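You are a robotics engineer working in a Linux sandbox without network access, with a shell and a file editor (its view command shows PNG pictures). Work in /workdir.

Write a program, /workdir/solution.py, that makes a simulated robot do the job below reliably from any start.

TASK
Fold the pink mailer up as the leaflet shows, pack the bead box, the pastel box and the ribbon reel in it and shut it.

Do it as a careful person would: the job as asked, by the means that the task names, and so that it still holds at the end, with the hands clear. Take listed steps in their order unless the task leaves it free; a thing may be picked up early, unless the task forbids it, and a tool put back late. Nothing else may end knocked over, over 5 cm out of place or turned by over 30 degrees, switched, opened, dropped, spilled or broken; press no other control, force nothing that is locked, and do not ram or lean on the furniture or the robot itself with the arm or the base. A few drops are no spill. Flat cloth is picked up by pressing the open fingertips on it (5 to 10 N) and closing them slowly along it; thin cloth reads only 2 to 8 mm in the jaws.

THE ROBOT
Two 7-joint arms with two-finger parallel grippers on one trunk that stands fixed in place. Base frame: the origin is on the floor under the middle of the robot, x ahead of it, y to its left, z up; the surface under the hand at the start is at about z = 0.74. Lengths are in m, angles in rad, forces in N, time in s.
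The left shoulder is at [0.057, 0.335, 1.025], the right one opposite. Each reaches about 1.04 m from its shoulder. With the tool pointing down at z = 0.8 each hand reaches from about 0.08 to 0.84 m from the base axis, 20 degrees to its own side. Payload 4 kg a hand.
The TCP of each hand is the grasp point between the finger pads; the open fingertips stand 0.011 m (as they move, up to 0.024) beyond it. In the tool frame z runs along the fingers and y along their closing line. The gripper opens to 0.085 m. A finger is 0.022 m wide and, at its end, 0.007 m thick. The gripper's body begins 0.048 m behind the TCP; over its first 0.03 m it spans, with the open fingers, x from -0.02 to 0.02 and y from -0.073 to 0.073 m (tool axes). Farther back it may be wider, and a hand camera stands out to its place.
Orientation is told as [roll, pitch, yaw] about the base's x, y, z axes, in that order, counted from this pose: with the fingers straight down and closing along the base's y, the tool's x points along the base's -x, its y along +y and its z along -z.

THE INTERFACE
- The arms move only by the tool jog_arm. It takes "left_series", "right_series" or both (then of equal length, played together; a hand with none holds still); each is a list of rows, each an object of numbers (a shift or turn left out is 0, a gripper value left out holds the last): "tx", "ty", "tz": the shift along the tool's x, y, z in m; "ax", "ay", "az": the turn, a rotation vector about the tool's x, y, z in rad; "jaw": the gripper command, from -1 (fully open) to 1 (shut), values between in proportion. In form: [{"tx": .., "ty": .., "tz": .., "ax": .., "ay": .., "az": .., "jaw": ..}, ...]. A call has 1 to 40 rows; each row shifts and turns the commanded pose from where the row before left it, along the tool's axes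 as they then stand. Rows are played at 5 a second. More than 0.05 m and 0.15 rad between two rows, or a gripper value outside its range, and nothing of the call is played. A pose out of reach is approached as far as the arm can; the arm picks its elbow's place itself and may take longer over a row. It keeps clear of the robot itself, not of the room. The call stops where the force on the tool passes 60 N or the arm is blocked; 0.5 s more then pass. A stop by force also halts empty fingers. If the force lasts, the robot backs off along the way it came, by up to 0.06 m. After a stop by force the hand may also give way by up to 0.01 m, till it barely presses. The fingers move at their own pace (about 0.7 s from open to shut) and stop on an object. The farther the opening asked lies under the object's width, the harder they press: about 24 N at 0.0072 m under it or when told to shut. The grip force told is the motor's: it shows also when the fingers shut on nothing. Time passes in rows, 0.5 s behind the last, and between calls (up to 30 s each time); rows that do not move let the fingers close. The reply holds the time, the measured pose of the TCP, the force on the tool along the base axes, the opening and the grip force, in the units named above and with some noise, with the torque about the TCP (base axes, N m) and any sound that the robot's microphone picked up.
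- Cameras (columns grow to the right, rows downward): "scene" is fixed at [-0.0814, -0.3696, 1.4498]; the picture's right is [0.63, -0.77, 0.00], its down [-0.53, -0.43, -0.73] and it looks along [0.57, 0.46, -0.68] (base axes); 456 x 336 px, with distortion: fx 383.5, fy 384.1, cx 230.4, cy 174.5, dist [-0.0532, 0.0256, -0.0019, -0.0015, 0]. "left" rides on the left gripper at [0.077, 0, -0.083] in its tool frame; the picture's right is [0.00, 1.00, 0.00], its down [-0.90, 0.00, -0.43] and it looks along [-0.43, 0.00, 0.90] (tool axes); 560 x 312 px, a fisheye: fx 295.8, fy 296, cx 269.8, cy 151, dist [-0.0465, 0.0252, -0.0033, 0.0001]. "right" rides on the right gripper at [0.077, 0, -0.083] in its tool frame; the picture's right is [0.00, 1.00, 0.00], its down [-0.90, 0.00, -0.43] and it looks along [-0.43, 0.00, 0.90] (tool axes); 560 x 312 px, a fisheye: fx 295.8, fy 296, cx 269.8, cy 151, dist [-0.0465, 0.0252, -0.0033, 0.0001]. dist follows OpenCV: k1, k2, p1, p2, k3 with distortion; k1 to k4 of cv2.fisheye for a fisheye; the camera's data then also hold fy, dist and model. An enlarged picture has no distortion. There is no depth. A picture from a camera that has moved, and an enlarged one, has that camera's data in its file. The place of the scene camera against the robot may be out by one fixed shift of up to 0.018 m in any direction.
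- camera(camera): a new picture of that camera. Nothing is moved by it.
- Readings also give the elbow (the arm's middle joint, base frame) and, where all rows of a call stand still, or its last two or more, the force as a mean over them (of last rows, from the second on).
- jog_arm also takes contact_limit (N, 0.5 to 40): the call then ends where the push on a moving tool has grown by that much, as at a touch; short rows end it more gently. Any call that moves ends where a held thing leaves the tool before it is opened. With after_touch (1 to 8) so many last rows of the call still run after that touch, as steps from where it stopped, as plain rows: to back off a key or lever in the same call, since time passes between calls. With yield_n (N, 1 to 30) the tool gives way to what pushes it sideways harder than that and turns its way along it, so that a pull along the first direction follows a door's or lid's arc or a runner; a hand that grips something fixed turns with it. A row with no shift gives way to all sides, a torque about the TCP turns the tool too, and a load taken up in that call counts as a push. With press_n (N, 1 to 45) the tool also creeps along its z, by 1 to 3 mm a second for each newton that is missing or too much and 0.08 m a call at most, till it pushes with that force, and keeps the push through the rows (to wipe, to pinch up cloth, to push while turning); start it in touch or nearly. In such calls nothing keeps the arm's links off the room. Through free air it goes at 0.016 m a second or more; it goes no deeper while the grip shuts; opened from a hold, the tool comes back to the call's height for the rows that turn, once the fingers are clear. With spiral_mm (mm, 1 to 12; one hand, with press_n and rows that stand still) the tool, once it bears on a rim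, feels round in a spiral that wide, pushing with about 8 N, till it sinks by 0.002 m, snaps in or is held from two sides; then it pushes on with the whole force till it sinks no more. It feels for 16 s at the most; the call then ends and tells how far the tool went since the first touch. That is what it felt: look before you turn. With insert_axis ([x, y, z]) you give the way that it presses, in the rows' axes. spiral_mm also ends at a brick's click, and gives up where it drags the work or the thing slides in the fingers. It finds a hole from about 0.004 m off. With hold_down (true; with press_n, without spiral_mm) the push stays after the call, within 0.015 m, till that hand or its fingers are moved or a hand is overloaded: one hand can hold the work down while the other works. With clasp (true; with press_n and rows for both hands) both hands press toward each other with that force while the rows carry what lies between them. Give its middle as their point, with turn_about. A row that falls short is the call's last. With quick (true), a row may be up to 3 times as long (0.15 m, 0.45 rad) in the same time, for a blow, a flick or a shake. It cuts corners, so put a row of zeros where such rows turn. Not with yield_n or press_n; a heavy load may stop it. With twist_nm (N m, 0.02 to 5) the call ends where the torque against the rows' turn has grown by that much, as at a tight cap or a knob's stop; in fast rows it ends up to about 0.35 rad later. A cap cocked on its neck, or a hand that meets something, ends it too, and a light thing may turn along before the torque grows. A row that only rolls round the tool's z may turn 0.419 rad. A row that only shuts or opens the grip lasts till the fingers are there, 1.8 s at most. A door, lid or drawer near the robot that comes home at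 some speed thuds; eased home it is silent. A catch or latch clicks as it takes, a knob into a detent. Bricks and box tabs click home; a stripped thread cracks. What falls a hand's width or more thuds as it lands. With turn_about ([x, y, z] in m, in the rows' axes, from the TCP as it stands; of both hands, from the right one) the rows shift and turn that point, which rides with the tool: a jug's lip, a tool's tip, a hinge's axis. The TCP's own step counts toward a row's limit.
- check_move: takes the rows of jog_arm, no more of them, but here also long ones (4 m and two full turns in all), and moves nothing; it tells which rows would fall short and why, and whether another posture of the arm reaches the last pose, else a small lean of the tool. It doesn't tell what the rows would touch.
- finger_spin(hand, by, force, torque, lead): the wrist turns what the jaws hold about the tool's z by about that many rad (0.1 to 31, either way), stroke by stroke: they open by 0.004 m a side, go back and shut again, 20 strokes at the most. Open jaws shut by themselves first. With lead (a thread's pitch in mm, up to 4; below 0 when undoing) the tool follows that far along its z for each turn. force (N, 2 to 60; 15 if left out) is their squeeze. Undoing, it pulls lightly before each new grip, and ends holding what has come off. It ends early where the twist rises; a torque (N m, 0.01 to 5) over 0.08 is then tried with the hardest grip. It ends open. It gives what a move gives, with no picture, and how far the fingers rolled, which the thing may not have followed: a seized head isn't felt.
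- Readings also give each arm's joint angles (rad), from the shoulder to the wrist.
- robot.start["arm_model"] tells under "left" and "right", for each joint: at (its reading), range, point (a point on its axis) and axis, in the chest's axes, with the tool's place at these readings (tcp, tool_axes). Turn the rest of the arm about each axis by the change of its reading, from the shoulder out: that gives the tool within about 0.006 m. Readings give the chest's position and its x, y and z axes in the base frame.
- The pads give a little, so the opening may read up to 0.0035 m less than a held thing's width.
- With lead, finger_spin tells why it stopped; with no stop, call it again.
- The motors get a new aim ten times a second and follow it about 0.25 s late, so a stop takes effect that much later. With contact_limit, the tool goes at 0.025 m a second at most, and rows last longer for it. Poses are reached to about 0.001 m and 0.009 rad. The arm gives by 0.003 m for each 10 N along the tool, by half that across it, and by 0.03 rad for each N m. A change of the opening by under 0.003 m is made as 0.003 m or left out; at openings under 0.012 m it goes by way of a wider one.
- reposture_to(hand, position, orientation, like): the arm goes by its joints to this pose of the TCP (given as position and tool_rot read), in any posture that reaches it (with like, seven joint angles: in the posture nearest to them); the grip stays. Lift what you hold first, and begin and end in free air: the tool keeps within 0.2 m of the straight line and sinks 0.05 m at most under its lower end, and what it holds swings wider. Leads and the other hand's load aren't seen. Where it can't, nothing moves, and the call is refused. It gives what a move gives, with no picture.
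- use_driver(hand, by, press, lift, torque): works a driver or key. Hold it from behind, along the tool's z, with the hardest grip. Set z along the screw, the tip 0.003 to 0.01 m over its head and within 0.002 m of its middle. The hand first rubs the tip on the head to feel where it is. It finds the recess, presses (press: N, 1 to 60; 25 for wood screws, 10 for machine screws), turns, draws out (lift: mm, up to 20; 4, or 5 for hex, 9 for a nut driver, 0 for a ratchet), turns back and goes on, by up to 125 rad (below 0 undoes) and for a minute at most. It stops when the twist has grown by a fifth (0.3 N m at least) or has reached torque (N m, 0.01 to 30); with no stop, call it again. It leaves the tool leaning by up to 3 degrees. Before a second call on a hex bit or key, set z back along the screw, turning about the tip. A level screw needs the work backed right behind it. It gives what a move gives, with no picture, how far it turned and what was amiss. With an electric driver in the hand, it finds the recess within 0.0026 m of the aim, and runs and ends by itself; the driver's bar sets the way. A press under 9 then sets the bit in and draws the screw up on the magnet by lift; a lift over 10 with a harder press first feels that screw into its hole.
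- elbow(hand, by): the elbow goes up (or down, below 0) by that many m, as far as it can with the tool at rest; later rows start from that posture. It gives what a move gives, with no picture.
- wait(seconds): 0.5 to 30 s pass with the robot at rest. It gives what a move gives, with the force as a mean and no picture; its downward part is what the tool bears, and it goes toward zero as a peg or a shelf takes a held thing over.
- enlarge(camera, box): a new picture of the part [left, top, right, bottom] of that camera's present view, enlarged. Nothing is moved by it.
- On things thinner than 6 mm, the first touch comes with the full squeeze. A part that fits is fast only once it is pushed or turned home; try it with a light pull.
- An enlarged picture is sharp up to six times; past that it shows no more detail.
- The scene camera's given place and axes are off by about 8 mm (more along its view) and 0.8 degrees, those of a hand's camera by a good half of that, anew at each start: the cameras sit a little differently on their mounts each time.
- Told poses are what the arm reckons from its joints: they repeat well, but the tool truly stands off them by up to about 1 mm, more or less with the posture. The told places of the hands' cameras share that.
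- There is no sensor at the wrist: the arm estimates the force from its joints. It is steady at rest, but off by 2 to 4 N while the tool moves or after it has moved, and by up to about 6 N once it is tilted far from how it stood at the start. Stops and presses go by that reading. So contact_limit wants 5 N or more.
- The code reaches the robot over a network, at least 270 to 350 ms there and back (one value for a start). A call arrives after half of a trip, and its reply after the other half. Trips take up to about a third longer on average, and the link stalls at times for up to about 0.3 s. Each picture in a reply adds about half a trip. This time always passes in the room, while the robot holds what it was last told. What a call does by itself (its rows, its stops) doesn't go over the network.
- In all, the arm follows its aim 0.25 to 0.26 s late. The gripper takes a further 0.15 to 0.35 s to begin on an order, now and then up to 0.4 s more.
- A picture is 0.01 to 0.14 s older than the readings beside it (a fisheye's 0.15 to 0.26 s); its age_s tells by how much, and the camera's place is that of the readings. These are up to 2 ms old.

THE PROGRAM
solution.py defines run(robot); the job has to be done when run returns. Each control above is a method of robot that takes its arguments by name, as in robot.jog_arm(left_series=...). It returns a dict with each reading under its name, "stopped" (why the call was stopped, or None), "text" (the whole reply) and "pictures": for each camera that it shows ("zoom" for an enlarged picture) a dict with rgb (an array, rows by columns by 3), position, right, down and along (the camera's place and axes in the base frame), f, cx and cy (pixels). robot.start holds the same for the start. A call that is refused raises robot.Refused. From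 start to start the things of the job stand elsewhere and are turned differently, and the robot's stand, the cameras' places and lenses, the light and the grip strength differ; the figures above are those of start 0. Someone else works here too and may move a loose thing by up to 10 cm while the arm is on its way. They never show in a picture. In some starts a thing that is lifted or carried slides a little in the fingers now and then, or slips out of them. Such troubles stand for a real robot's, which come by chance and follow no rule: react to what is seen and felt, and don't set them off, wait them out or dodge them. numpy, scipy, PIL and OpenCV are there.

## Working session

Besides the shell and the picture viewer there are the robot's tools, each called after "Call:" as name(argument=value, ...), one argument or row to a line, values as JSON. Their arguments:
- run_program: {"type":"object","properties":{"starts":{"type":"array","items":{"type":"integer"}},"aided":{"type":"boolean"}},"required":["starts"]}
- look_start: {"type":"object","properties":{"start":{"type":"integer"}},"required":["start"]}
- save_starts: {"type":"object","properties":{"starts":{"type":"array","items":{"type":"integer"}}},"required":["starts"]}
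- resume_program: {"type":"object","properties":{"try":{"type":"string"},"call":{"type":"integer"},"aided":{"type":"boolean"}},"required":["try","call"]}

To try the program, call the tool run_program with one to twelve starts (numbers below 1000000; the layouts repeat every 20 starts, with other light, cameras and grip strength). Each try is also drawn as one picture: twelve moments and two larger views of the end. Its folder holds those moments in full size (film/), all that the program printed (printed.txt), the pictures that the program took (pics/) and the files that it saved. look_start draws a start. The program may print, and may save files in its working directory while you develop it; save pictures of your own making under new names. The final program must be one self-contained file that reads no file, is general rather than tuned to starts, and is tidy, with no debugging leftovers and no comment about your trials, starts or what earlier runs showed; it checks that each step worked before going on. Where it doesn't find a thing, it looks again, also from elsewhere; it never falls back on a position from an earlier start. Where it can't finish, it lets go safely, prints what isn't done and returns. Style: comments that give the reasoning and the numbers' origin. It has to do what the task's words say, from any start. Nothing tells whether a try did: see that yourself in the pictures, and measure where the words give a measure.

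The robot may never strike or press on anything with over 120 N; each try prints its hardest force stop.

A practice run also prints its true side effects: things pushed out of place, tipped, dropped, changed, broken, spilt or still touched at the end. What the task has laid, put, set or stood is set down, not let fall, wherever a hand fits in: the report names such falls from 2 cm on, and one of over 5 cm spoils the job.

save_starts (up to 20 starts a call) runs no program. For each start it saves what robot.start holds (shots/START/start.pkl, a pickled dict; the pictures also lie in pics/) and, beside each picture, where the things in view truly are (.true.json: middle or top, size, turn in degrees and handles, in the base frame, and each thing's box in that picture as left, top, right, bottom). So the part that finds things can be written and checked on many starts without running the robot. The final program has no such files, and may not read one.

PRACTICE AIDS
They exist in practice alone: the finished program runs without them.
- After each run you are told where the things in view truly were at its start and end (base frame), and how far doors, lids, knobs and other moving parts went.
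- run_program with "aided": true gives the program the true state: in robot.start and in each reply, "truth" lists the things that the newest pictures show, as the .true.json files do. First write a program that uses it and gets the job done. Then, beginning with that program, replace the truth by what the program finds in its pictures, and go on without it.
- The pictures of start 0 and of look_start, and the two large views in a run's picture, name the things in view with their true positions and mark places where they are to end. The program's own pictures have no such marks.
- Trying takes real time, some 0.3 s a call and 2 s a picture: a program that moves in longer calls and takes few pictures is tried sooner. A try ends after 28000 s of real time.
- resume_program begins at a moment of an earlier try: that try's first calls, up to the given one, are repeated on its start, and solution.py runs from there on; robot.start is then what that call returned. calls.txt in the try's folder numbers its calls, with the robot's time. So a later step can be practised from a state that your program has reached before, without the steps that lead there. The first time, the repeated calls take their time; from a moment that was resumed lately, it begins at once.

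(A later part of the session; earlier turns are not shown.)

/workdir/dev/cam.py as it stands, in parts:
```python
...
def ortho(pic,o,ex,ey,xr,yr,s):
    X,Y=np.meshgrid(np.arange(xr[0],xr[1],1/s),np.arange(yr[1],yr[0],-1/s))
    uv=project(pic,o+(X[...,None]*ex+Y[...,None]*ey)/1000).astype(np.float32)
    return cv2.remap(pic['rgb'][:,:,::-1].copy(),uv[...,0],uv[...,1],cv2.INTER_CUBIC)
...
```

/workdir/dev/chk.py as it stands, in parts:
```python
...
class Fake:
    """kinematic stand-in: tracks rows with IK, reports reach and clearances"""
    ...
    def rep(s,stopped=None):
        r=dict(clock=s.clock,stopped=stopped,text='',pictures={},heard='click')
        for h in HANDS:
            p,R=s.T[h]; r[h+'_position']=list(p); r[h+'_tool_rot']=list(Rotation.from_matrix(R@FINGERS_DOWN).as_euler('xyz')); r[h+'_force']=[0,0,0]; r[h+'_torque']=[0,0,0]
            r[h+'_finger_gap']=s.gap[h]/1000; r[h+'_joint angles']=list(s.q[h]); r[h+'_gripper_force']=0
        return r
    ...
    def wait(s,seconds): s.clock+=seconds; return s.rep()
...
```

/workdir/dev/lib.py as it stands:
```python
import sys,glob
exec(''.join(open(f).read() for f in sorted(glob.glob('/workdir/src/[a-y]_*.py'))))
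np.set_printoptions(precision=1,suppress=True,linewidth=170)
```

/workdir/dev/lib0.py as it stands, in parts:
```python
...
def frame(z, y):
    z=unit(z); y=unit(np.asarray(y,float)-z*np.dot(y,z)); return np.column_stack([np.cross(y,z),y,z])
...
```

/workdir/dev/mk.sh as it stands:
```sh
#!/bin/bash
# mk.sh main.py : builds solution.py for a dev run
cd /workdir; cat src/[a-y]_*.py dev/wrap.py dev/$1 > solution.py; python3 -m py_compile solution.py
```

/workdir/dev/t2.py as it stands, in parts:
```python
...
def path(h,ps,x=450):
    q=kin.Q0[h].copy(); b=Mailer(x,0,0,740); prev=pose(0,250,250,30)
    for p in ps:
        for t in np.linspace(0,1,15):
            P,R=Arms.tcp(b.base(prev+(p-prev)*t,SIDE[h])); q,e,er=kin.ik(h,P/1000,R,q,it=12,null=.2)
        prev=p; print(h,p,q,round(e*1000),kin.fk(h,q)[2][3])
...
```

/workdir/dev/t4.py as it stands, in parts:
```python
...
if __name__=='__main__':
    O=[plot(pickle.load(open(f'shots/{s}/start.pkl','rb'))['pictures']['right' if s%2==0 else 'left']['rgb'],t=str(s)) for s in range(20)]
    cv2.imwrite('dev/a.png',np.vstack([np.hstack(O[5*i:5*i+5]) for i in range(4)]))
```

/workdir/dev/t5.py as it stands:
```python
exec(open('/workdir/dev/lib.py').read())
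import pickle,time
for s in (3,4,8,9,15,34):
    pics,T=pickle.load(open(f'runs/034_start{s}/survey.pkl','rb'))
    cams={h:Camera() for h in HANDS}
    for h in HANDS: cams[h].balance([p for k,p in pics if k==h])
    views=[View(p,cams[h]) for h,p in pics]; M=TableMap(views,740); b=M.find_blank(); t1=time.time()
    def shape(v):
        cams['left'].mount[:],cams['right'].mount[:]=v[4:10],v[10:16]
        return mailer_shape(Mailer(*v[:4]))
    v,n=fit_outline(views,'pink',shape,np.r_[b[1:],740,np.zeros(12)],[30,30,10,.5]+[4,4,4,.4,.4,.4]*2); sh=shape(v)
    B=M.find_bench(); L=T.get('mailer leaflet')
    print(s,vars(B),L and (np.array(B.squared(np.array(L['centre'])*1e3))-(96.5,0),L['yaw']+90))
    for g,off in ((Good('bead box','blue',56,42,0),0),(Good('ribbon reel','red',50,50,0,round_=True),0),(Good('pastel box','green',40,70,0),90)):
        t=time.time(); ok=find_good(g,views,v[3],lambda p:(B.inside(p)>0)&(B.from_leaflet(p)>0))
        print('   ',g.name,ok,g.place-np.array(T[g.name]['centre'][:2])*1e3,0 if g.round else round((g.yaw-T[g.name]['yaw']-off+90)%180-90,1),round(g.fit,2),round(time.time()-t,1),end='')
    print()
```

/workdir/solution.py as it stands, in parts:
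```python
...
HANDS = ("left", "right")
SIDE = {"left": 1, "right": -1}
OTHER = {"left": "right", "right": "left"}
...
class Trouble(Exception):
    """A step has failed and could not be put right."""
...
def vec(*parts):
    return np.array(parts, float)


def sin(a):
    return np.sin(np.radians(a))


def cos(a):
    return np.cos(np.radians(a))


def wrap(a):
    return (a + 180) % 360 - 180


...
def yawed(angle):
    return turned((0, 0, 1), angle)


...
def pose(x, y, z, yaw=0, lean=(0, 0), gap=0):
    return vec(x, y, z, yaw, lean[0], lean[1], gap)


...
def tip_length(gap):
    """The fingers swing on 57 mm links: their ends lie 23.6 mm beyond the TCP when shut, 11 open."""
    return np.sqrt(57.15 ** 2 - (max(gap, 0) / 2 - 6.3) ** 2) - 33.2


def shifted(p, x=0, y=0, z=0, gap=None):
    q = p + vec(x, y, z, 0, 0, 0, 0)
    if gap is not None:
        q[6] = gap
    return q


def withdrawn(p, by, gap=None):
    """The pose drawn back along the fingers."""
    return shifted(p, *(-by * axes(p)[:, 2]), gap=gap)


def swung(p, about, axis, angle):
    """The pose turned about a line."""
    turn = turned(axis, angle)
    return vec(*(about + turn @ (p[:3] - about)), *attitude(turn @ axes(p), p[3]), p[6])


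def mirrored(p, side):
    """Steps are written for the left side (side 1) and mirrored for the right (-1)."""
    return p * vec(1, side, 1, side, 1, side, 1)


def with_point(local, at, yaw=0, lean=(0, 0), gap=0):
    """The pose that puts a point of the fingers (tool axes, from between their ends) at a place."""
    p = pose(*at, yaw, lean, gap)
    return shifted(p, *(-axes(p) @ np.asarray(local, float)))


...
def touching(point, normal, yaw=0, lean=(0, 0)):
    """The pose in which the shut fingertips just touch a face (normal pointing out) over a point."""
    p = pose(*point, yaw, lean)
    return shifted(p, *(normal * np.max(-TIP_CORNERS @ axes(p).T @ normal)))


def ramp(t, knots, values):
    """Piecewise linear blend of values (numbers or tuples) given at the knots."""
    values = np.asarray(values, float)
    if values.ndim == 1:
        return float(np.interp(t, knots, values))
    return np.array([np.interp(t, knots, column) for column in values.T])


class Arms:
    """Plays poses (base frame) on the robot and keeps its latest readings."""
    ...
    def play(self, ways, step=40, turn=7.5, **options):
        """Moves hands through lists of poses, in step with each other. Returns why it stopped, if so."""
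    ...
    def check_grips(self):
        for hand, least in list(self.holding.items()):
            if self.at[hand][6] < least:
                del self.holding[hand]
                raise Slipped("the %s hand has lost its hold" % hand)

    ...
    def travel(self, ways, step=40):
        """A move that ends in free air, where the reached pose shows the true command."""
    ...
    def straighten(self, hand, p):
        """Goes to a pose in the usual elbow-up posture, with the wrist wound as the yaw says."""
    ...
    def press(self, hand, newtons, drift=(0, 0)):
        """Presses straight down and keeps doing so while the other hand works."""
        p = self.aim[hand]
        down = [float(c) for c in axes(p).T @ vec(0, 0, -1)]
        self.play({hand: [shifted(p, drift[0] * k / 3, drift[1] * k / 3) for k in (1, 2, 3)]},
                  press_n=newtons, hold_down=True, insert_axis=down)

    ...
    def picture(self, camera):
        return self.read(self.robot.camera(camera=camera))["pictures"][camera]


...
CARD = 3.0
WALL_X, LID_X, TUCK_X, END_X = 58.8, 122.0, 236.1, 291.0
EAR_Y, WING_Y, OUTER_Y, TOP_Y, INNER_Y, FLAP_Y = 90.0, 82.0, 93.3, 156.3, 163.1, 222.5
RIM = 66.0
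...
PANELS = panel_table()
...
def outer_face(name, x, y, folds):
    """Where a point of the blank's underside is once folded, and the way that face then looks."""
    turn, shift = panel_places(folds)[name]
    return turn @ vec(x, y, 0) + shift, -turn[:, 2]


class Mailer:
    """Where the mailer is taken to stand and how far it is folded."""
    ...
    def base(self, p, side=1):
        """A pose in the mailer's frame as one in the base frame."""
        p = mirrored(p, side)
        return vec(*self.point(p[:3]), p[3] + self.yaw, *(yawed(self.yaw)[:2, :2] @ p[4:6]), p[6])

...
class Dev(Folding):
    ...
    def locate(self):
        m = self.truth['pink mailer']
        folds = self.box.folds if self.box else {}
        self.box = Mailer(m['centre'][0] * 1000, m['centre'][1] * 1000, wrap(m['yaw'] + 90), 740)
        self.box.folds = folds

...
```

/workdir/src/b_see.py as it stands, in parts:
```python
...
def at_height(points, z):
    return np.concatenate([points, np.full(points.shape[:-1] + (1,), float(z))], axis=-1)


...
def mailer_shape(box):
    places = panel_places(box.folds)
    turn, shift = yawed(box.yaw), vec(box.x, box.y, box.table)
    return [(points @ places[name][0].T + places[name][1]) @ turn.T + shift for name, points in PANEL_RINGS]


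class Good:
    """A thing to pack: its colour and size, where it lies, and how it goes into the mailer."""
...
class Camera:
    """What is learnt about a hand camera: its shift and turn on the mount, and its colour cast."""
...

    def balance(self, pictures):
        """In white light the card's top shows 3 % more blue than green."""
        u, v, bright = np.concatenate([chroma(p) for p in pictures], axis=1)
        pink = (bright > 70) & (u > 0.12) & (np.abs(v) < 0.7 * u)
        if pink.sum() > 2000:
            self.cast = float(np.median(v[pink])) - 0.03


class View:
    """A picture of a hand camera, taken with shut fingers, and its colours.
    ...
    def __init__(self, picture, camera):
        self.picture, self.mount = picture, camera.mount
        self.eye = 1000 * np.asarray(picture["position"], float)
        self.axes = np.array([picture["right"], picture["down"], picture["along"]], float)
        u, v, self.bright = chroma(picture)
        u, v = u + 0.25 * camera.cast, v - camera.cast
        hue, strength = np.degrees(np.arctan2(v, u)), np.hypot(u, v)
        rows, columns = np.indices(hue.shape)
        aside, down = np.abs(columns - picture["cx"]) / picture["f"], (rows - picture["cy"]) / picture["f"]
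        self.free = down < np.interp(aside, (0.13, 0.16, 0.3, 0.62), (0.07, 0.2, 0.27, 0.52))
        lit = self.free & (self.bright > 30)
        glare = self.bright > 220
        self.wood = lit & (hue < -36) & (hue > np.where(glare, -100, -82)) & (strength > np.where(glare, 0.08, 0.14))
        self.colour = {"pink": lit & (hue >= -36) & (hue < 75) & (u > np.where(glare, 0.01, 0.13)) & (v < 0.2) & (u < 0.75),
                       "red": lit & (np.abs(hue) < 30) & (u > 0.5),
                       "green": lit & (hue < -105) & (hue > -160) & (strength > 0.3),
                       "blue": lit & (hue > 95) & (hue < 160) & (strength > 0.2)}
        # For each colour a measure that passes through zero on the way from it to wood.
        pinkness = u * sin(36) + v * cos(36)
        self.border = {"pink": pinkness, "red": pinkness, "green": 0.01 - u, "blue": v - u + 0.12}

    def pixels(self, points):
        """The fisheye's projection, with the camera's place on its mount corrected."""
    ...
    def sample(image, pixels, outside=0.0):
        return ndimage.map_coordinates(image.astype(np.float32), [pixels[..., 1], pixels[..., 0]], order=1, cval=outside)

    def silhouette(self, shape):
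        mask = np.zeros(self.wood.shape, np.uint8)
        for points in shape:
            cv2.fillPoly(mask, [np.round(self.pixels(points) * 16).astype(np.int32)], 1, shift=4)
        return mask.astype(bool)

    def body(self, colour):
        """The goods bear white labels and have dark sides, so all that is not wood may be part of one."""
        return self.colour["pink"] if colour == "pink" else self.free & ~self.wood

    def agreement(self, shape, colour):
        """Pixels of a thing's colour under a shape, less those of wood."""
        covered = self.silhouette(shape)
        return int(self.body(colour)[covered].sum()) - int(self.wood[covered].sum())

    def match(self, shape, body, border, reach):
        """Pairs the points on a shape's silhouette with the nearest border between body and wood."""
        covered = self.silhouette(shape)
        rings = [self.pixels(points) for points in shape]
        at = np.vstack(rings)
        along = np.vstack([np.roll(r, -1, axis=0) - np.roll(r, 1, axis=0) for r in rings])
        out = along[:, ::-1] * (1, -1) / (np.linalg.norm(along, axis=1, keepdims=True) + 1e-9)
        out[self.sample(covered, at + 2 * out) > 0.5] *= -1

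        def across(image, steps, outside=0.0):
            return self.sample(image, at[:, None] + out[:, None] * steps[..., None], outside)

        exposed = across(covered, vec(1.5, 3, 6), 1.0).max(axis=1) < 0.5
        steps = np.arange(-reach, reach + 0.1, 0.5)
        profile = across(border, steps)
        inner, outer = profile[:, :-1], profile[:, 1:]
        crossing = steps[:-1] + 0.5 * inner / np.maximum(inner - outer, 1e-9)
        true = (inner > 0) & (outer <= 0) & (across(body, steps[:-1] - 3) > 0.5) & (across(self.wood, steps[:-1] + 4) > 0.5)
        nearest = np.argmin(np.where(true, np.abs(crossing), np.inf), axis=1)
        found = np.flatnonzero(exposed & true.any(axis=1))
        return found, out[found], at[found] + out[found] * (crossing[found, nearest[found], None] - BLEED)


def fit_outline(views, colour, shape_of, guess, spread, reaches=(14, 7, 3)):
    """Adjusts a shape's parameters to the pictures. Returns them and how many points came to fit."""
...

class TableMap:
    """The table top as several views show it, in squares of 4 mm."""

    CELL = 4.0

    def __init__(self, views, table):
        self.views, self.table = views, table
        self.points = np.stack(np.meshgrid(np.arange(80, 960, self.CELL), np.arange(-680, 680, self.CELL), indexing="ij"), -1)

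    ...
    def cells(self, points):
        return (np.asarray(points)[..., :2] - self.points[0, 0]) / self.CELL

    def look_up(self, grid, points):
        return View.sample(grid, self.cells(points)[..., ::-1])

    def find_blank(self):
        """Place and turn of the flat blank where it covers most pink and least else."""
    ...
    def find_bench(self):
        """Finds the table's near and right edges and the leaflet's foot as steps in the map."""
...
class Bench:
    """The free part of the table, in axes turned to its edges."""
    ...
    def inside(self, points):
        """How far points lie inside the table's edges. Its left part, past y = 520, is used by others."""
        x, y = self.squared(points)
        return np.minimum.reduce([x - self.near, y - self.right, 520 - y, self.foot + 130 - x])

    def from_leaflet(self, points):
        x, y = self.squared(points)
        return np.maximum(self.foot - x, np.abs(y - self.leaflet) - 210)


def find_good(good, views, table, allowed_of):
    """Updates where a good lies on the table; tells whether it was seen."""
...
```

```bash
cd /workdir; python3 - <<'E'
s=open('src/b_see.py').read()
a=s.index('    def body(self, colour):'); b=s.index('    def match(self, shape')
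s=s[:a]+'''    def body(self, colour):
        """The goods have dark sides, and labels as pale as wood within a coloured frame."""
        if colour not in self.bodies:
            framed = ndimage.binary_fill_holes(ndimage.binary_closing(self.colour[colour], iterations=4))
            self.bodies[colour] = framed | (self.free & ~self.wood & ~self.colour["pink"])
        return self.bodies[colour]

    def agreement(self, shape, colour):
        """The pixels under a shape that belong to a thing of this colour, less those of bare wood."""
        covered, body = self.silhouette(shape), self.body(colour)
        return int(body[covered].sum()) - int((self.wood & ~body)[covered].sum())

'''+s[b:]
s=s.replace('''        # For each colour a measure''','''        self.bodies = {"pink": self.colour["pink"]}
        # For each colour a measure''')
open('src/b_see.py','w').write(s)
E
python3 dev/t5.py | grep bead
cat > src/c_fold.py <<'E'


# ---------------------------------------------------------------------------------------------
# The moves
#
# Poses are in the mailer's frame and written for its left side: "own" is the hand of the side
# being worked on, "other" the opposite one.
# ---------------------------------------------------------------------------------------------

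REST = pose(-30, 215, 170, 20, (0, 15))
LOOK = pose(-85, 25, 235, 0, (5, 0))
PINCH = pose(-WALL_X, -30, 42, -90, (0, -25))


class Folding:
    def __init__(self, robot):
        self.arms = Arms(robot)
        self.box = None
        self.side = 1

    def hand(self, role):
        own = "left" if self.side == 1 else "right"
        return own if role == "own" else OTHER[own]

    def ways(self, roles):
        return {self.hand(r): [self.box.base(p, self.side) for p in way] for r, way in roles.items()}

    def aim(self, role):
        return self.box.local(self.arms.aim[self.hand(role)], self.side)

    def at(self, role):
        return self.box.local(self.arms.at[self.hand(role)], self.side)

    def go(self, step=40, **roles):
        """A move that ends in free air."""
        self.arms.travel(self.ways(roles), step)

    def work(self, step=20, **roles):
        """A move that ends against the card."""
        stopped = self.arms.play(self.ways(roles), step)
        if stopped:
            raise Trouble("a move was stopped: " + stopped)

    def touch(self, role, depth=25):
        """Lowers a hand till it touches; returns its height there."""
        if not self.arms.feel(self.hand(role), self.box.base(shifted(self.aim(role), z=-depth), self.side)):
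            raise Trouble("nothing was felt under the hand")
        return self.at(role)[2]

    def hold(self, role, newtons):
        self.touch(role)
        self.arms.press(self.hand(role), newtons)

    def let_go(self, role, rise=30):
        self.go(**{role: [shifted(self.aim(role), z=rise)]})

    def slide_blank(self, stops):
        """Slides the flat blank with a fingertip in each of two opposite inside corners."""
        box = self.box
        middle = (box.yaw + stops[-1][2]) / 2
        sx, sy = cage_corner(middle)
        grips = {}
        for role, s in (("own", 1), ("other", -1)):
            quarter = round((30 * s - middle) / 90)
            half = (7, 11) if quarter % 2 else (11, 7)
            grips[role] = lambda out, z, s=s, q=quarter, h=half: pose(
                s * sx * (60 + h[0] + out), s * sy * (144 + h[1] + out), z, 90 * q)
        self.go(**{r: [g(12, 120), g(12, 24)] for r, g in grips.items()})
        height = {r: self.touch(r, 36) - 0.5 for r in grips}
        if max(height.values()) > 1.5:
            raise Trouble("a finger came down on something")
        self.work(step=3, **{r: [g(12, height[r]), g(0.6, height[r])] for r, g in grips.items()})
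        way = [Mailer(*stop, box.table) for stop in stops]
        self.arms.play({self.hand(r): [m.base(g(0.6, height[r])) for m in way] for r, g in grips.items()}, step=5)
        box.x, box.y, box.yaw = stops[-1]
        self.go(**{r: [g(4, height[r] + 1), g(4, 30), g(4, 150)] for r, g in grips.items()})

    def front_wall(self, bite=8):
        y, reach = 30, LID_X - WALL_X - bite

        def edge(x, z, tilt=0):
            return with_point((-11, 0, 0), (x, y, z), 0, (-tilt, 0))

        def lift(table):
            return [edge(-WALL_X - reach * cos(a), table + reach * sin(a), 0.3 * a) for a in range(0, 41, 4)]

        def push(a):
            point, normal = outer_face("front", -WALL_X - 45, y, {"front": a})
            return touching(point, normal, 0, ramp(a, (50, 110, 170), ((-12, 5), (-14, 15), (-18, 15))))

        holder = pose(42, y, CARD + 14, -90, (33, 0))
        above = pose(60, -100, 150, -90)
        self.go(own=[edge(-LID_X - 20, 150), edge(-LID_X - 7, 40), edge(-LID_X - 7, 9)],
                other=[above, shifted(holder, z=60), holder])
        self.hold("other", 28)
        held = self.at("other")
        table = self.touch("own")
        self.work(step=4, own=[edge(-WALL_X - reach, table - 0.5)])
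        self.work(step=8, own=lift(table))
        self.note("lift 1")
        self.box.x, self.box.y, _ = self.box.point((self.at("other") - held)[:3])
        self.go(own=[edge(-LID_X - 12, 35, 6), edge(-LID_X - 12, 12), edge(-LID_X - 7, table + 0.3)])
        self.work(step=5, own=[edge(-WALL_X - reach, table)] + lift(table)[::2])
        self.note("lift 2")
        self.work(own=[push(a) for a in (55, 75, 95, 115, 130, 141)])
        self.arms.wait(9)
        self.go(own=[push(a) for a in (120, 100, 80, 65)] + [shifted(push(65), x=-5, z=90)])
        self.go(other=[shifted(self.aim("other"), z=60), above])
        self.box.folds["front"] = 81

    def pinch_front(self, grip=PINCH, **also):
        """The other hand takes the front wall beside the thumb notch."""
        lean = RIM / 2 * cos(self.box.folds["front"])
        near = shifted(grip, x=-lean)
        self.go(other=[shifted(near, x=-10, z=90, gap=45), shifted(near, z=45, gap=45), shifted(near, gap=45)], **also)
        self.work(other=[near] * 3 + [grip])
        self.arms.holding[self.hand("other")] = 1.2
        self.arms.check_grips()

    def carry(self, x, y, grip=PINCH):
        """Slides the pinched mailer to another place."""
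        self.box.x, self.box.y, self.box.yaw = x, y, 0
        self.work(other=[grip])

    def unpinch(self):
        self.arms.holding.pop(self.hand("other"), None)
        opened = shifted(self.aim("other"), x=-4, gap=40)
        self.go(other=[shifted(opened, x=4)] * 3 + [opened, shifted(opened, z=45), shifted(opened, x=-15, z=85)])

    def back_wall(self, place):
        def behind(a):
            point, normal = outer_face("tuck", 252, 57, {"back": a})
            lean = ramp(a, (15, 50, 90, 150), ((0, 70), (10, 68), (18, 58), (5, 35)))
            return touching(point, normal, 25, lean)

        def on(r, y, a, lean):
            return touching(*outer_face("back", WALL_X + r, y, {"back": a}), 25, lean)

        def down(a):
            return on(40 / cos(180 - a), 0, a, (12, 8))

        under = pose(248, 57, 48, 25, (0, 70))
        grip = pose(*PINCH[:4])
        rolled = shifted(swung(grip, vec(0, 0, 0), (1, 0, 0), 25), y=-15, z=125)
        self.pinch_front(grip, own=[pose(30, 200, 180, 25, (0, 30))])
        self.carry(*place, grip)
        self.go(own=[shifted(under, y=110, z=80), shifted(under, y=100)])
        self.work(other=[shifted(grip, z=30), rolled])
        self.note("lifted")
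        self.work(own=[under])
        self.work(other=[shifted(grip, z=60), shifted(grip, z=1)])
        self.note("lowered")
        self.unpinch()
        holder = pose(-15, -45, 32, 0, (-5, -35))
        self.go(other=[shifted(holder, z=70), holder])
        self.work(step=6, other=[shifted(holder, z=-18)])
        self.hold("other", 20)
        self.work(own=[behind(a) for a in range(25, 101, 15)], step=30)
        self.note("100")
        self.go(own=[behind(a) for a in range(85, 39, -15)])
        holder = pose(-5, -145, CARD + 16, 0, (0, -35))
        self.let_go("other")
        self.go(other=[holder])
        self.hold("other", 20)
        self.work(own=[behind(a) for a in range(55, 131, 15)] + [on(170, 35, 130, (14, 20)), down(132)], step=30)
        self.work(own=[down(self.BACK)], step=4)
        for _ in range(3):
            short = self.at("own")[2] - down(self.BACK)[2]
            self.work(own=[shifted(self.aim("own"), z=-np.clip(short, -3, 4))], step=3)
            self.arms.wait(1.5)
        self.note(f"short {short:.1f}")
        self.go(own=[down(132), on(60, 10, 126, (12, 10)), on(170, 35, 124, (14, 20))] + [behind(a) for a in (120, 105, 90, 80)]
                + [shifted(behind(80), y=130), pose(90, 230, 150, 25, (10, 35))])
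        self.let_go("other", 110)
        self.box.folds["back"] = 88

    def ears(self):
        def push(wall, a):
            name = "left %s ear" % wall
            x = (WALL_X + 16) * (1 if wall == "back" else -1)
            point, normal = outer_face(name, x, EAR_Y + 42, {wall: 90, name: a})
            leans = {"back": ((25, 44), (0, 48), (-15, 35), (-20, 15)), "front": ((-8, 0), (-8, 15), (0, 30), (8, 25))}
            return touching(point, normal, 0, ramp(a, (0, 45, 90, 160), leans[wall]))

        for wall in ("back", "front"):
            first = push(wall, -18 if wall == "front" else -48)
            if wall == "back":
                self.go(own=[shifted(first, x=-20, y=90, z=70), shifted(first, y=45, z=8), first])
            else:
                self.go(own=[pose(-20, 140, 90, 0, (0, 15)), shifted(first, z=70), first])
            self.work(own=[push(wall, a) for a in range(-15, 166, 20)], step=12)
            self.go(own=[push(wall, a) for a in (140, 120, 100, 75)] + [shifted(push(wall, 75), y=35, z=40)])
            self.box.folds["%s %s ear" % (self.hand("own"), wall)] = 80
        self.note("ears")

    def right_back_wall(self):
        def behind(a):
            return touching(*outer_face("left wing", LID_X + 60, 112, {"back": a}), 10, (18, 62))

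        self.go(own=[pose(-10, 190, 120, 10, (10, 55)), shifted(behind(68), y=60), behind(68)])
        self.work(own=[behind(85), behind(94)], step=6)
        self.go(own=[behind(88), behind(82), shifted(behind(82), y=70)], step=8)
        self.note("upright")

    def side_wall(self):
        x = -8

        def face(outer, over, reach=40):
            folds = {"left outer": outer, "left top": min(over, 90), "left inner": max(over - 90, 0)}
            return outer_face("left inner", x, INNER_Y + reach, folds)

        def astride(over, lean, slack, reach=40):
            point = face(90, over, reach)[0]
            gap = (OUTER_Y + 2 + slack - point[1]) / cos(lean)
            return with_point((0, -gap / 2, 0), point, 0, (0, lean), gap)

        def astride_shut(z, gap):
            return pose(x, 90, z, gap=gap)

        grip = swung(PINCH, vec(-WALL_X, 0, 0), (0, -1, 0), 3)
        under = pose(x, 192, 27, 15, (0, 56))
        self.arms.heard = ""
        self.go(own=[shifted(under, y=55, z=60), shifted(under, y=55)])
        self.work(other=[swung(grip, vec(0, -OUTER_Y, 0), (1, 0, 0), 15)])
        self.work(own=[under])
        self.work(other=[grip])
        self.note("under")
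        self.work(own=[touching(*face(a, 0), 15 - a / 6, (0, ramp(a, (30, 60, 90), (56, 52, 40)))) for a in range(30, 91, 10)], step=15)
        self.work(own=[touching(*face(90, a), 0, (0, 40 - a / 4)) for a in (10, 20, 30, 40)], step=8)
        self.work(own=[astride(55, 26, 8)] * 3 + [astride(a, 22, s) for a, s in ((65, 10), (75, 9), (85, 6), (95, 2))], step=6)
        self.note("95")
        for a in range(105, 176, 10):
            reach = ramp(a, (95, 145, 175), (40, 48, 32))
            self.work(own=[astride(a, ramp(a, (95, 165), (20, 2)), 0.5, reach)] * 2, step=3)
        self.work(own=[astride_shut(z, 0) for z in (33, 34, 35, 36, 37)], step=3)
        self.note("shut gap %.1f" % self.at("own")[6])
        self.work(own=[astride_shut(28, 0)], step=2)
        self.work(own=[astride_shut(19, 0)], step=2)
        self.work(own=[astride_shut(18, 13)] * 3 + [astride_shut(12, 13)], step=2)
        self.go(own=[astride_shut(12, 30)] * 3 + [astride_shut(80, 30)] + [astride_shut(77, 0)] * 3)
        self.note("eased")
        self.arms.feel(self.hand("own"), self.box.base(astride_shut(55, 0), self.side), 15)
        clicked = "click" in self.arms.heard
        self.note("pressed")
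        self.let_go("own", 60)
        if not clicked:
            raise Trouble("no click")
        for part in ("front ear", "back ear", "outer", "top", "inner"):
            self.box.folds[self.hand("own") + " " + part] = 90
        self.box.folds.update(front=90, back=90)

    def take(self, good):
        """Grips a good across its width and lifts it just over the others. Returns the grip at table level."""
        hand = self.hand("own")
        grip = self.grip_pose(good, good.place, self.grip_yaw(good), self.box.table)
        wide = min(good.width + 24, 85)
        opened = withdrawn(grip, tip_length(good.width) - tip_length(wide), wide)
        self.arms.travel({hand: [shifted(opened, z=45)] * 2 + [shifted(opened, z=22)]})
        if self.arms.feel(hand, opened, 8):
            raise Trouble("a finger came down on something")
        self.arms.play({hand: [shifted(grip, gap=good.width - 9)] * 3})
        self.note("gripped %.1f" % self.arms.at[hand][6])
        if abs(self.arms.at[hand][6] - good.width) > 4.5:
            raise Trouble("the %s is not square between the fingers" % good.name)
        self.arms.holding[hand] = good.width - 6
        self.arms.travel({hand: [shifted(grip, z=32, gap=good.width - 9)]})

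    def grip_yaw(self, good):
        return 0 if good.round else (good.yaw - 25 * self.side + 90) % 180 - 90 + 25 * self.side

    @staticmethod
    def grip_pose(good, place, yaw, floor):
        ahead = vec(cos(yaw), sin(yaw))
        low = 2.5 + 11 * abs(sin(good.lean)) + 8 * abs(sin(good.tilt))
        return pose(*(place - 8 * np.tan(np.radians(good.lean)) * ahead), floor + low, yaw, good.lean * ahead, good.width)

    def set_down(self, good, down, play):
        """Lowers a held good till it touches, and lets go of it. The pose is in the base frame."""
        hand = self.hand("own")
        if not self.arms.feel(hand, shifted(down, z=-7)):
            raise Trouble("nothing was felt under the %s" % good.name)
        self.note("set down %.1f" % (self.arms.at[hand][2] - down[2]))
        del self.arms.holding[hand]
        loose = shifted(self.arms.at[hand], z=1.5, gap=good.width + 2 * play)
        self.arms.travel({hand: [loose] * 3 + [withdrawn(loose, 28)]})

    def put_in(self, good):
        level = self.grip_pose(good, vec(*good.berth), 0, CARD)
        down = swung(level, vec(*good.berth, CARD), (1, 0, 0), good.tilt)
        down = mirrored(shifted(down, z=good.width / 2 * abs(sin(good.tilt)), gap=good.width - 9), self.side)

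        def carried(x, y, z):
            return pose(x, y, z, 0, (good.lean, 0), down[6])

        self.go(own=[carried(-20, 200, 42), carried(-15, 150, 100), carried(0, 70, 100),
                     shifted(down, x=-8, z=85), shifted(down, x=-2, z=45), shifted(down, z=26)])
        self.set_down(good, self.box.base(down, self.side), 4)
        self.go(own=[shifted(self.aim("own"), x=-15, z=75)])

    def tuck(self):
        crease = vec(WALL_X, 0, CARD / 2 + TUCK_X - WALL_X)

        def rolled(a):
            return swung(pose(WALL_X, 55, crease[2] + 25, 270, (0, 82)), crease, (0, -1, 0), a)

        wide = shifted(rolled(0), x=8, gap=70)
        self.go(own=[pose(20, 220, 220, 270, (0, 45), 70), shifted(wide, y=90), wide])
        self.work(own=[shifted(wide, gap=0)] * 4 + [rolled(0)])
        self.note("tuck gripped %.1f" % self.at("own")[6])
        self.work(own=[rolled(a) for a in range(10, 111, 10)])
        self.work(own=[rolled(a) for a in range(100, 54, -15)])
        opened = shifted(rolled(55), gap=40)
        self.go(own=[opened] * 3 + [shifted(opened, y=130)])
        self.box.folds["tuck"] = 55

    def wing(self):
        def push(a):
            point, normal = outer_face("left wing", LID_X + 40, WING_Y + 35, {"back": 90, "left wing": a})
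            return touching(point, normal, 10, ramp(a, (0, 45, 90, 165), ((18, 62), (0, 62), (-15, 60), (-24, 56))))

        first = push(-35)
        self.go(own=[pose(30, 230, 170, 10, (0, 55)), shifted(first, y=50, z=10), first])
        self.work(own=[push(a) for a in range(-15, 166, 20)] + [push(168)], step=12)
        self.arms.wait(3)
        self.note("wing in")
        self.go(own=[push(a) for a in (145, 125, 105, 80)] + [shifted(push(80), y=60, z=20)])
        self.box.folds[self.hand("own") + " wing"] = 88

    def shut_lid(self):
        gap = 62

        def face(name, along, opening, tuck=0, y=0):
            return outer_face(name, TUCK_X + along, y, {"back": 90, "lid": 90 - opening, "tuck": tuck})

        def push(opening):
            return touching(*face("lid", -25, opening, y=-40), 10, ramp(opening, (35, 90), ((15, 35), (30, 48))))

        def vee(opening, tuck):
            front = face("tuck", 28, opening, tuck)[0]
            along = optimize.brentq(lambda s: np.linalg.norm(face("lid", -s, opening)[0] - front) - gap, 0, 110)
            rear = face("lid", -along, opening)[0]
            return pose(*(front + rear) / 2, 90, (np.degrees(np.arctan2(front[2] - rear[2], rear[0] - front[0])), 0), gap)

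        def last(opening):
            return with_point((0, -42.5, 0), face("lid", -gap - 2, opening)[0], 90, (6, 0), 85)

        holder = with_point((0, -7, 0), (-33, -88, RIM + 8), 0, (0, -38))
        self.go(other=[shifted(holder, x=-20, y=-50, z=60), shifted(holder, y=-10, z=15), holder],
                own=[pose(70, 200, 200, 10, (20, 40)), shifted(push(102), x=15, y=170), shifted(push(102), x=15), push(102)])
        self.hold("other", 16)
        self.work(own=[push(a) for a in range(90, 35, -9)], step=12)
        self.note("lid 36")
        self.go(own=[push(50), push(62), push(72), shifted(push(72), x=10, y=40, z=55), pose(0, 45, 195, 90, (22, 0), gap)])
        backstop = touching(vec(WALL_X + CARD / 2 + 0.5, -2, 48), vec(1, 0, 0), 0, (26, -58))
        beside = [shifted(backstop, x=-10, y=-145, z=35), shifted(backstop, x=12, y=-115, z=10), shifted(backstop, x=8)]
        self.go(other=[shifted(holder, z=3), withdrawn(holder, 70)] + beside + [backstop])
        self.work(own=[vee(a, t) for a, t in ((54, 64), (46, 80), (40, 98), (35, 115))], step=10)
        self.note("vee 35")
        self.work(own=[vee(a, 115) for a in (29, 23, 19)], step=5)
        self.note("vee 18")
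        self.work(own=[last(19)] * 3 + [last(a) for a in (12, 6, 0, -3)], step=5)
        self.note("down")
        self.arms.wait(4)
        self.let_go("own", 70)
        self.go(other=beside[::-1] + [shifted(beside[0], y=-30, z=60)])
        self.box.folds.update({"lid": 88, "tuck": 90, "left wing": 90, "right wing": 90})
E
cat > src/d_job.py <<'E'


# ---------------------------------------------------------------------------------------------
# Making room
# ---------------------------------------------------------------------------------------------

def cage_corner(yaw):
    """The blank's inside corner that lies farthest to the left at this turn."""
    return max(((sx, sy) for sx in (1, -1) for sy in (1, -1)), key=lambda c: (yawed(yaw) @ (71 * c[0], 151 * c[1], 0))[1])


def slide_stops(box, x, y):
    """The blank's way to (x, y) and yaw 0, in legs of a quarter turn at most.

    It is moved before it is turned, as only the goal is known to leave room for the lid to swing.
    Crosswise it stays 40 mm farther from the table's edge, to keep the near finger on the table.
    """
    start = vec(box.x, box.y, box.yaw)
    if abs(box.yaw) > 95:
        legs = [[start, vec(x + 40, y, box.yaw), vec(x + 40, y, np.sign(box.yaw) * 90)]]
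        legs.append([legs[0][-1], vec(x, y, 0)])
    else:
        legs = [[start, vec(x + ramp(abs(box.yaw), (30, 90), (0, 40)), y, box.yaw), vec(x, y, 0)]]
    return [[a + (b - a) * t for a, b in zip(leg, leg[1:]) for t in np.linspace(0, 1, 11)[1:]] for leg in legs]


def taken_up(chart, box, flat, upright):
    """For each square of the map, how far it is from all that the blank or a low hand will sweep."""
    swept = np.zeros(chart.points.shape[:2], np.uint8)

    def mark(points):
        cv2.fillPoly(swept, [np.round(chart.cells(points)[:, ::-1]).astype(np.int32)], 1)

    for stop in [(box.x, box.y, box.yaw)] + sum(slide_stops(box, *flat), []):
        blank = Mailer(*stop, 0)
        for *_, outline in PANELS.values():
            mark(blank.point(at_height(np.array(outline, float), 0)))
        mark(blank.point([(-100, -180, 0), (100, -180, 0), (100, 180, 0), (-100, 180, 0)]))
    near, far = min(flat[0], upright[0]), max(flat[0], upright[0])
    for x0, x1, y0, y1 in ((near - 150, far + 135, -165, 165), (near - 62, far + 62, -230, 230),
                           (upright[0] - 40, upright[0] + 25, -275, 275)):
        mark(vec((x0, y0), (x1, y0), (x1, y1), (x0, y1)) + (0, flat[1]))
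    return ndimage.distance_transform_edt(swept == 0) * chart.CELL


# ---------------------------------------------------------------------------------------------
# The job
# ---------------------------------------------------------------------------------------------

class Job(Folding):
    def __init__(self, robot):
        super().__init__(robot)
        self.cameras = {h: Camera() for h in HANDS}
        self.goods = [Good("bead box", "blue", 56, 42, (24, 42), lean=-18, tilt=17),
                      Good("ribbon reel", "red", 50, 50, (27, -29), lean=-18, tilt=-8, round_=True),
                      Good("pastel box", "green", 40, 70, (-28, -10))]
        self.bench = self.chart = None

    def view(self, hand):
        return View(self.arms.picture(hand), self.cameras[hand])

    def overview(self, height=1080):
        """Both hands look down from three sides, which also tells a camera's shift from a thing's."""
        pictures = []
        for p in (pose(400, 130, height, 0, (22, 0)), pose(470, 160, height, 90, (0, 18)), pose(540, 130, height, 180, (-10, 0))):
            self.arms.travel({h: [mirrored(p, SIDE[h])] for h in HANDS})
            pictures += [(h, self.arms.picture(h)) for h in HANDS]
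        self.arms.travel({h: [mirrored(pose(450, 200, 1020, 20), SIDE[h])] for h in HANDS})
        return pictures

    def survey(self):
        for h in HANDS:
            self.arms.straighten(h, mirrored(pose(450, 250, 1000, 30), SIDE[h]))
        pictures = self.overview()
        for h, camera in self.cameras.items():
            camera.balance([p for hand, p in pictures if hand == h])
        views = [View(p, self.cameras[h]) for h, p in pictures]
        share, *guess = TableMap(views, 740).find_blank()

        def shape_of(values):
            self.cameras["left"].mount[:], self.cameras["right"].mount[:] = values[4:10], values[10:]
            return mailer_shape(Mailer(*values[:4]))

        values, fitting = fit_outline(views, "pink", shape_of, np.r_[guess, 740, np.zeros(12)],
                                      [30, 30, 10, 1] + [4, 4, 4, 0.4, 0.4, 0.4] * 2)
        shape_of(values)
        if share < 0.4 or fitting < 400:
            raise Trouble("the flat mailer was not found")
        self.box = Mailer(values[0], values[1], wrap(values[2]), values[3])
        self.chart = TableMap(views, self.box.table)
        self.bench = self.chart.find_bench()
        for good in self.goods:
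            find_good(good, views, self.box.table, self.beside_mailer)

    def beside_mailer(self, points):
        """Where on the table a loose thing can be."""
        local = (points - (self.box.x, self.box.y)) @ yawed(self.box.yaw)[:2, :2]
        return (self.bench.inside(points) > -10) & (self.bench.from_leaflet(points) > 0) & (np.abs(local) > (75, 105)).any(axis=-1)

    def look(self, role="other"):
        """Looks at the mailer from above its front and updates its place. Returns the folds as seen."""
        side = 1 if role == "own" else -1
        self.go(**{role: [mirrored(LOOK, side)], "own" if role == "other" else "other": [mirrored(REST, -side)]})
        self.sight = self.view(self.hand(role))
        seen, misfit = track_mailer([self.sight], self.box)
        self.note("look %s misfit %.3f" % (vec(seen.x, seen.y, seen.yaw), misfit), seen=seen)
        self.box.x, self.box.y, self.box.yaw = seen.x, seen.y, seen.yaw
        return seen.folds

    def spot(self, good):
        """Brings the hand over a good and looks till it lies where it was expected."""
        for attempt in range(6):
            if good.place is None:
                self.go(own=[shifted(self.aim("own"), z=100, gap=0), REST], other=[mirrored(REST, -1)])
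                views = [View(p, self.cameras[h]) for h, p in self.overview(1080 - 40 * (attempt // 2))]
                if not find_good(good, views, self.box.table, self.beside_mailer):
                    good.place = None
                    continue
            side = 1 if good.place[1] > self.box.y else -1
            if side != self.side:
                self.go(own=[shifted(self.aim("own"), z=60, gap=0), REST])
                self.side = side
            hand, expected, yaw = self.hand("own"), good.place, self.grip_yaw(good)
            hover = pose(*(expected + 25 * vec(cos(yaw), sin(yaw))), self.box.table + 85, yaw)
            self.arms.travel({hand: [shifted(hover, z=45), hover]})
            if not find_good(good, [self.view(hand)], self.box.table, self.beside_mailer):
                good.place = None
            elif np.linalg.norm(good.place - expected) < 15 and abs(self.grip_yaw(good) - yaw) < 100:
                self.note("%s at %s yaw %.0f fit %.2f" % (good.name, good.place, good.yaw, good.fit), good=good)
                return
        raise Trouble("the %s was not found" % good.name)

    def make_room(self):
        """Chooses where to work and moves the goods that lie in the way."""
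        bench, chart = self.bench, self.chart
        x = min(bench.near + 165, bench.foot - END_X - 22)
        best = None
        for y in np.arange(-60, 61, 10):
            flat, upright = vec(x, y), vec(max(450, x), y)
            free = taken_up(chart, self.box, flat, upright)
            in_way = [g for g in self.goods if g.place is not None and chart.look_up(free, g.place[None])[0] < g.radius + 4]
            cost = len(in_way) + abs(y) / 200 + 10 * (bench.inside(flat - (0, 180)) < 0)
            if best is None or cost < best[0]:
                best = cost, flat, upright, free, in_way
        _, self.flat, self.upright, free, in_way = best
        self.note("plan %s %s %s" % (self.flat, self.upright, [g.name for g in in_way]))
        for good in in_way:
            room = np.minimum.reduce([free - 8, bench.inside(chart.points) - 10, bench.from_leaflet(chart.points) - 35]
                                     + [np.linalg.norm(chart.points - g.place, axis=-1) - g.radius - 28
                                        for g in self.goods if g is not good and g.place is not None]) - good.radius
            way = np.linalg.norm(chart.points - good.place, axis=-1)
            reach = (chart.points[..., 0] > 300) & (chart.points[..., 0] < 720)
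            berth = chart.points.reshape(-1, 2)[np.where(reach, way - 50 * np.minimum(room, 0), np.inf).argmin()]
            self.spot(good)
            self.take(good)
            down = shifted(self.grip_pose(good, berth, 0, self.box.table), gap=good.width - 9)
            self.arms.travel({self.hand("own"): [shifted(down, z=32), shifted(down, z=12)]})
            self.set_down(good, down, 8)
            self.arms.travel({self.hand("own"): [shifted(down, z=130, gap=0)]})
            good.place, good.yaw = berth, 0

    def square_up(self):
        self.side = 1
        for _ in range(5):
            self.look()
            if np.abs(vec(self.box.x, self.box.y) - self.flat).max() < 6 and abs(self.box.yaw) < 2.5:
                return
            self.slide_blank(slide_stops(self.box, *self.flat)[0])
        raise Trouble("the blank could not be laid square")

    def pack(self, good):
        self.spot(good)
        self.take(good)
        self.put_in(good)
        self.look("own")

    def fold(self):
        self.side = 1
        self.front_wall()
        self.box.folds["front"] = self.look()["front"]
        self.back_wall(self.flat)
        self.look()
        self.pinch_front()
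        self.carry(*self.upright)
        self.ears()
        self.unpinch()
        self.side = -1
        self.look()
        self.pinch_front()
        self.ears()
        self.right_back_wall()
        self.side_wall()
        self.unpinch()
        self.side = 1
        self.look()
        self.pinch_front()
        self.side_wall()
        self.unpinch()
        self.look()

    def shut(self):
        if self.side != 1:
            self.side = 1
            self.look()
        else:
            self.look()
        self.pinch_front()
        self.tuck()
        self.wing()
        self.unpinch()
        self.side = -1
        self.look()
        self.pinch_front()
        self.wing()
        self.unpinch()
        self.look()
        self.shut_lid()
        self.look()

    def all(self):
        self.survey()
        self.make_room()
        self.square_up()
        self.fold()
        for good in self.goods:
            self.pack(good)
        self.shut()
E
python3 - <<'E'
s=open('/workdir/src/b_see.py').read()
s=s.replace('''class TableMap:''','''def track_mailer(views, box):
    """Fits place and folds of the partly folded mailer. Returns it, and the share of its silhouette that is amiss."""
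    names = [name for name in PANELS if name != "floor"]
    folds = [box.folds.get(name, 0) for name in names]
    # A crease that is untouched or locked is known well; a free one has sprung back more or less.
    spread = [15, 15, 5] + [1.0 if angle in (0, 90) else 8.0 for angle in folds]

    def mailer_of(values):
        mailer = Mailer(*values[:3], box.table)
        mailer.folds = dict(zip(names, values[3:]))
        return mailer

    def fitted(place):
        values, _ = fit_outline(views, "pink", lambda v: mailer_shape(mailer_of(v)), np.r_[place, folds], spread)
        shape, amiss, area = mailer_shape(mailer_of(values)), 0, 1
        for view in views:
            covered = view.silhouette(shape)
            depth = ndimage.distance_transform_edt(covered) - ndimage.distance_transform_edt(~covered)
            amiss += (view.wood & (depth > 2)).sum() + (view.colour["pink"] & (depth < -2) & (depth > -20)).sum()
            area += (covered & view.free).sum()
        return amiss / area, mailer_of(values)

    misfit, seen = fitted((box.x, box.y, box.yaw))
    if misfit > 0.03:
        # It has been moved: try places and turns all around for where the card is on pink.
        local = mailer_of(np.r_[0, 0, 0, folds])
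        points = np.vstack([(r[::5] + r.mean(axis=0) / 4) * 0.8 for r in mailer_shape(local)[::2]])
        shifts = np.stack(np.meshgrid(*[np.arange(-130, 131, 10)] * 2, [0]), -1).reshape(-1, 1, 3) + (box.x, box.y, 0)
        best = (-np.inf,)
        for yaw in box.yaw + np.arange(-60, 61, 5):
            score = sum(v.sample(1.0 * v.colour["pink"] - v.wood, v.pixels(points @ yawed(yaw).T + shifts)) for v in views).mean(axis=1)
            best = max(best, (score.max(), *shifts[score.argmax(), 0, :2], yaw))
        misfit, seen = min((misfit, seen), fitted(best[1:]), key=lambda result: result[0])
    return seen, misfit


class TableMap:''')
open('/workdir/src/b_see.py','w').write(s)
E
cat > dev/wrap.py <<'E'


import os, pickle
np.set_printoptions(precision=1, suppress=True, linewidth=170)
START = int(os.getcwd().split('start')[-1].split('_')[0]) if 'start' in os.getcwd() else 0
VAR = START // 20
def ab(n): return ''.join(w[0] for w in n.split()).upper() if n != 'lid' else 'LID'


class Dev(Job):
    BACK = 152
    def __init__(self, robot):
        super().__init__(robot)
        self.truth = {}; self.n = -1; self.shown = {}; self.rec = []
        a = self.arms
        read = a.read
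        def reading(reply):
            for t in reply.get('truth') or []:
                self.truth[t['name']] = t
            if reply.get('stopped') and 'as was asked' not in reply['stopped'] and 'left the tool' not in reply['stopped']: print('   STOP', self.n + 1, reply['stopped'][:110])
            r = read(reply); self.n += 1
            with open('log.txt', 'a') as f:
                f.write(f"{self.n} t={reply.get('clock')} " + ' | '.join(f"{h[0].upper()} aim {a.aim[h]} off {a.at[h]-a.aim[h]} f {a.force[h]} q {np.round(reply.get(h+'_joint angles', 0), 1)}" for h in HANDS) + ' | ' + self.state() + '\n      ' + ' / '.join(l for l in reply.get('text', '').split('\n') if not any(l.startswith(k) for k in ('left_', 'right_', 'left joints', 'right joints', 'chest', 'clock', 'truth')))[:400] + '\n')
            for h, p in (reply.get('pictures') or {}).items():
                if self.n > 0 and p and self.box: pickle.dump((h, p, self.cameras[h].mount, self.cameras[h].cast, vars(self.box), self.truth), open(f'view{self.n:03d}.pkl', 'wb'))
            return r
        a.read = reading
        reading(robot.start)

    def state(self):
        m = self.truth.get('pink mailer')
        if not m: return ''
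        return (f"M {m['centre'][0]*1000:.0f},{m['centre'][1]*1000:.0f},{m['centre'][2]*1000-741:.0f} y{wrap(m['yaw']+90):.0f} t{m['tilt']} | "
              + ' '.join(f"{ab(n[12:])}{t['now']:.0f}" for n, t in sorted(self.truth.items()) if 'now' in t and 'mailer' in n and abs(t['now']) > 1.5))

    def note(self, tag, seen=None, good=None):
        a = self.arms; f = lambda h: ','.join(f'{v:.0f}' for v in a.force[h])
        extra = ''
        if seen: extra = ' || ' + ' '.join(f'{ab(n)}{v:.0f}' for n, v in seen.folds.items() if abs(v) > 2 and abs(v - 90) > 1)
        if good and good.name in self.truth: t = self.truth[good.name]; extra = f" || true {np.array(t['centre'])*1e3} {t['yaw']}"
        with open('notes.txt', 'a') as o:
            o.write(f"#{self.n} {tag} t={a.reply.get('clock')} fL {f('left')} fR {f('right')} | {self.state()}{extra}\n")
        with open(f'state{self.n:03d}.pkl', 'wb') as o:
            if seen: pickle.dump(dict(box=vars(seen) | dict(folds=dict(self.box.folds)), aim=a.aim, side=self.side, bench=vars(self.bench), cams={h: vars(c) for h, c in self.cameras.items()},
                                 goods=[(g.place, g.yaw) for g in self.goods], flat=getattr(self, 'flat', None), upright=getattr(self, 'upright', None)), o)
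        if not seen: os.remove(f'state{self.n:03d}.pkl')


def guarded(robot, body):
    j = Dev(robot)
    try:
        body(j)
    except Trouble as e:
        import traceback
        print('TROUBLE', e, [f'{t.name}:{t.lineno}' for t in traceback.extract_tb(e.__traceback__)][2:]); j.note('at trouble')
E
cat > dev/m1.py <<'E'
def run(robot): guarded(robot, Job.all)
E
cat > dev/fake.py <<'E'
# runs solution.py against the kinematic stand-in: fake.py layout [y] [-v]
import sys,os,json,glob; sys.path.insert(0,'/workdir/dev'); sys.path.insert(0,'/workdir'); os.chdir('/tmp')
import chk, solution as S, numpy as np
L=int(sys.argv[1]); T={}
for f in glob.glob(f'/workdir/shots/{L}/pics/*.true.json'):
    for t in json.load(open(f))['things']: T[t['name']]=t
B=json.load(open('/workdir/dev/bench.json'))[str(L)]
F=chk.Fake(740.5)
S.Arms.check_grips=lambda s:None
S.Folding.touch=lambda s,r,depth=25:(s.work(**{r:[S.shifted(s.aim(r),z=-{36:24}.get(depth,9))]}),s.at(r)[2])[1]
def feel(s,h,t,limit=6):
    s.play({h:[t]},step=4); return limit!=8
S.Arms.feel=feel
def note(self,tag,**k):
    F.tag=tag
    if 'plan' in tag: print(L,tag)
def survey(s):
    for h in S.HANDS: s.arms.straighten(h,S.mirrored(S.pose(450,250,1000,30),S.SIDE[h]))
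    s.overview(); m=T['pink mailer']; s.box=S.Mailer(m['centre'][0]*1e3,m['centre'][1]*1e3,S.wrap(m['yaw']+90),740)
    s.chart=S.TableMap([],740); s.bench=S.Bench(0,*B)
    for g in s.goods: g.place=np.array(T[g.name]['centre'][:2])*1e3; g.yaw=T[g.name]['yaw']+90*('pastel' in g.name); g.fit=1
S.Dev.note=note; S.Dev.survey=survey; S.Dev.view=lambda s,h:None
S.track_mailer=lambda v,b:(b,0); S.find_good=lambda *a:True
take=S.Folding.take
def tk(s,g):
    rep=F.rep
    def r(*a):
        o=rep(*a); k=s.hand('own')+'_finger_gap'; o[k]=max(o[k],g.width/1000); return o
    F.rep=r; take(s,g); F.rep=rep
S.Folding.take=tk
if len(sys.argv)>2:
    mr=S.Job.make_room
    def m(s):
        mr(s); s.flat[1]=s.upright[1]=float(sys.argv[2])
    S.Job.make_room=m
if hasattr(S,'FAKE'): S.FAKE(F)
S.run(F); print('time',round(F.clock),'calls',F.n)
E
cat > dev/t7.py <<'E'
# bench lines of all layouts from the start pictures (dev only)
exec(open('/workdir/dev/lib.py').read())
import pickle,json; sys.path.insert(0,'dev'); import cam
ims=[]
for s in range(20):
    st=pickle.load(open(f'shots/{s}/start.pkl','rb')); p=st['pictures']['scene']
    im=cam.ortho(p,np.array([0,0,.74]),np.array([0,-1,0]),np.array([1,0,0]),(-200,600),(120,900),.42)
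    for x in range(200,351,50): cv2.line(im,(0,int((900-x)*.42)),(40,int((900-x)*.42)),(255,0,0))
    for y in range(330,481,50): cv2.line(im,(int((y+200)*.42),100),(int((y+200)*.42),200),(255,0,0))
    cv2.putText(im,str(s),(5,15),0,.6,(0,0,255),2); ims.append(im)
cv2.imwrite('dev/a.png',np.vstack([np.hstack(ims[5*i:5*i+5]) for i in range(4)]))
E
python3 dev/t7.py; dev/mk.sh m1.py
```

```text
    bead box True [-0.2  0.4] -0.1 0.97 0.2    ribbon reel True [-0.5  1.2] 0 0.73 0.2    pastel box True [0.7 0.2] -0.3 0.97 0.2
    bead box True [ 2.1 -0.6] 0.5 0.94 0.2    ribbon reel True [ 0.2 -1.5] 0 0.69 0.2    pastel box False [ 1.  -0.6] -0.1 0.57 0.2
    bead box True [-0.6 -3.1] -1.0 0.84 0.2    ribbon reel True [ 0.2 -0.5] 0 0.62 0.2    pastel box True [ 0.2 -0.9] 2.5 0.97 0.1
    bead box True [-0.3 -1.3] 0.3 0.7 0.1    ribbon reel True [ 0.2 -2.1] 0 0.68 0.2    pastel box False [ 0.3 -0. ] -0.6 0.48 0.1
    bead box True [-1.1  0.8] 0.6 0.95 0.1    ribbon reel False [ 0.5 -0. ] 0 0.58 0.2    pastel box True [-2.2  0.9] -0.7 0.97 0.1
    bead box True [ 1.1 -0.6] 1.5 0.87 0.1    ribbon reel False [ 0.3 -0.7] 0 0.57 0.2    pastel box True [-0.8  1.4] 0.2 0.98 0.2
```

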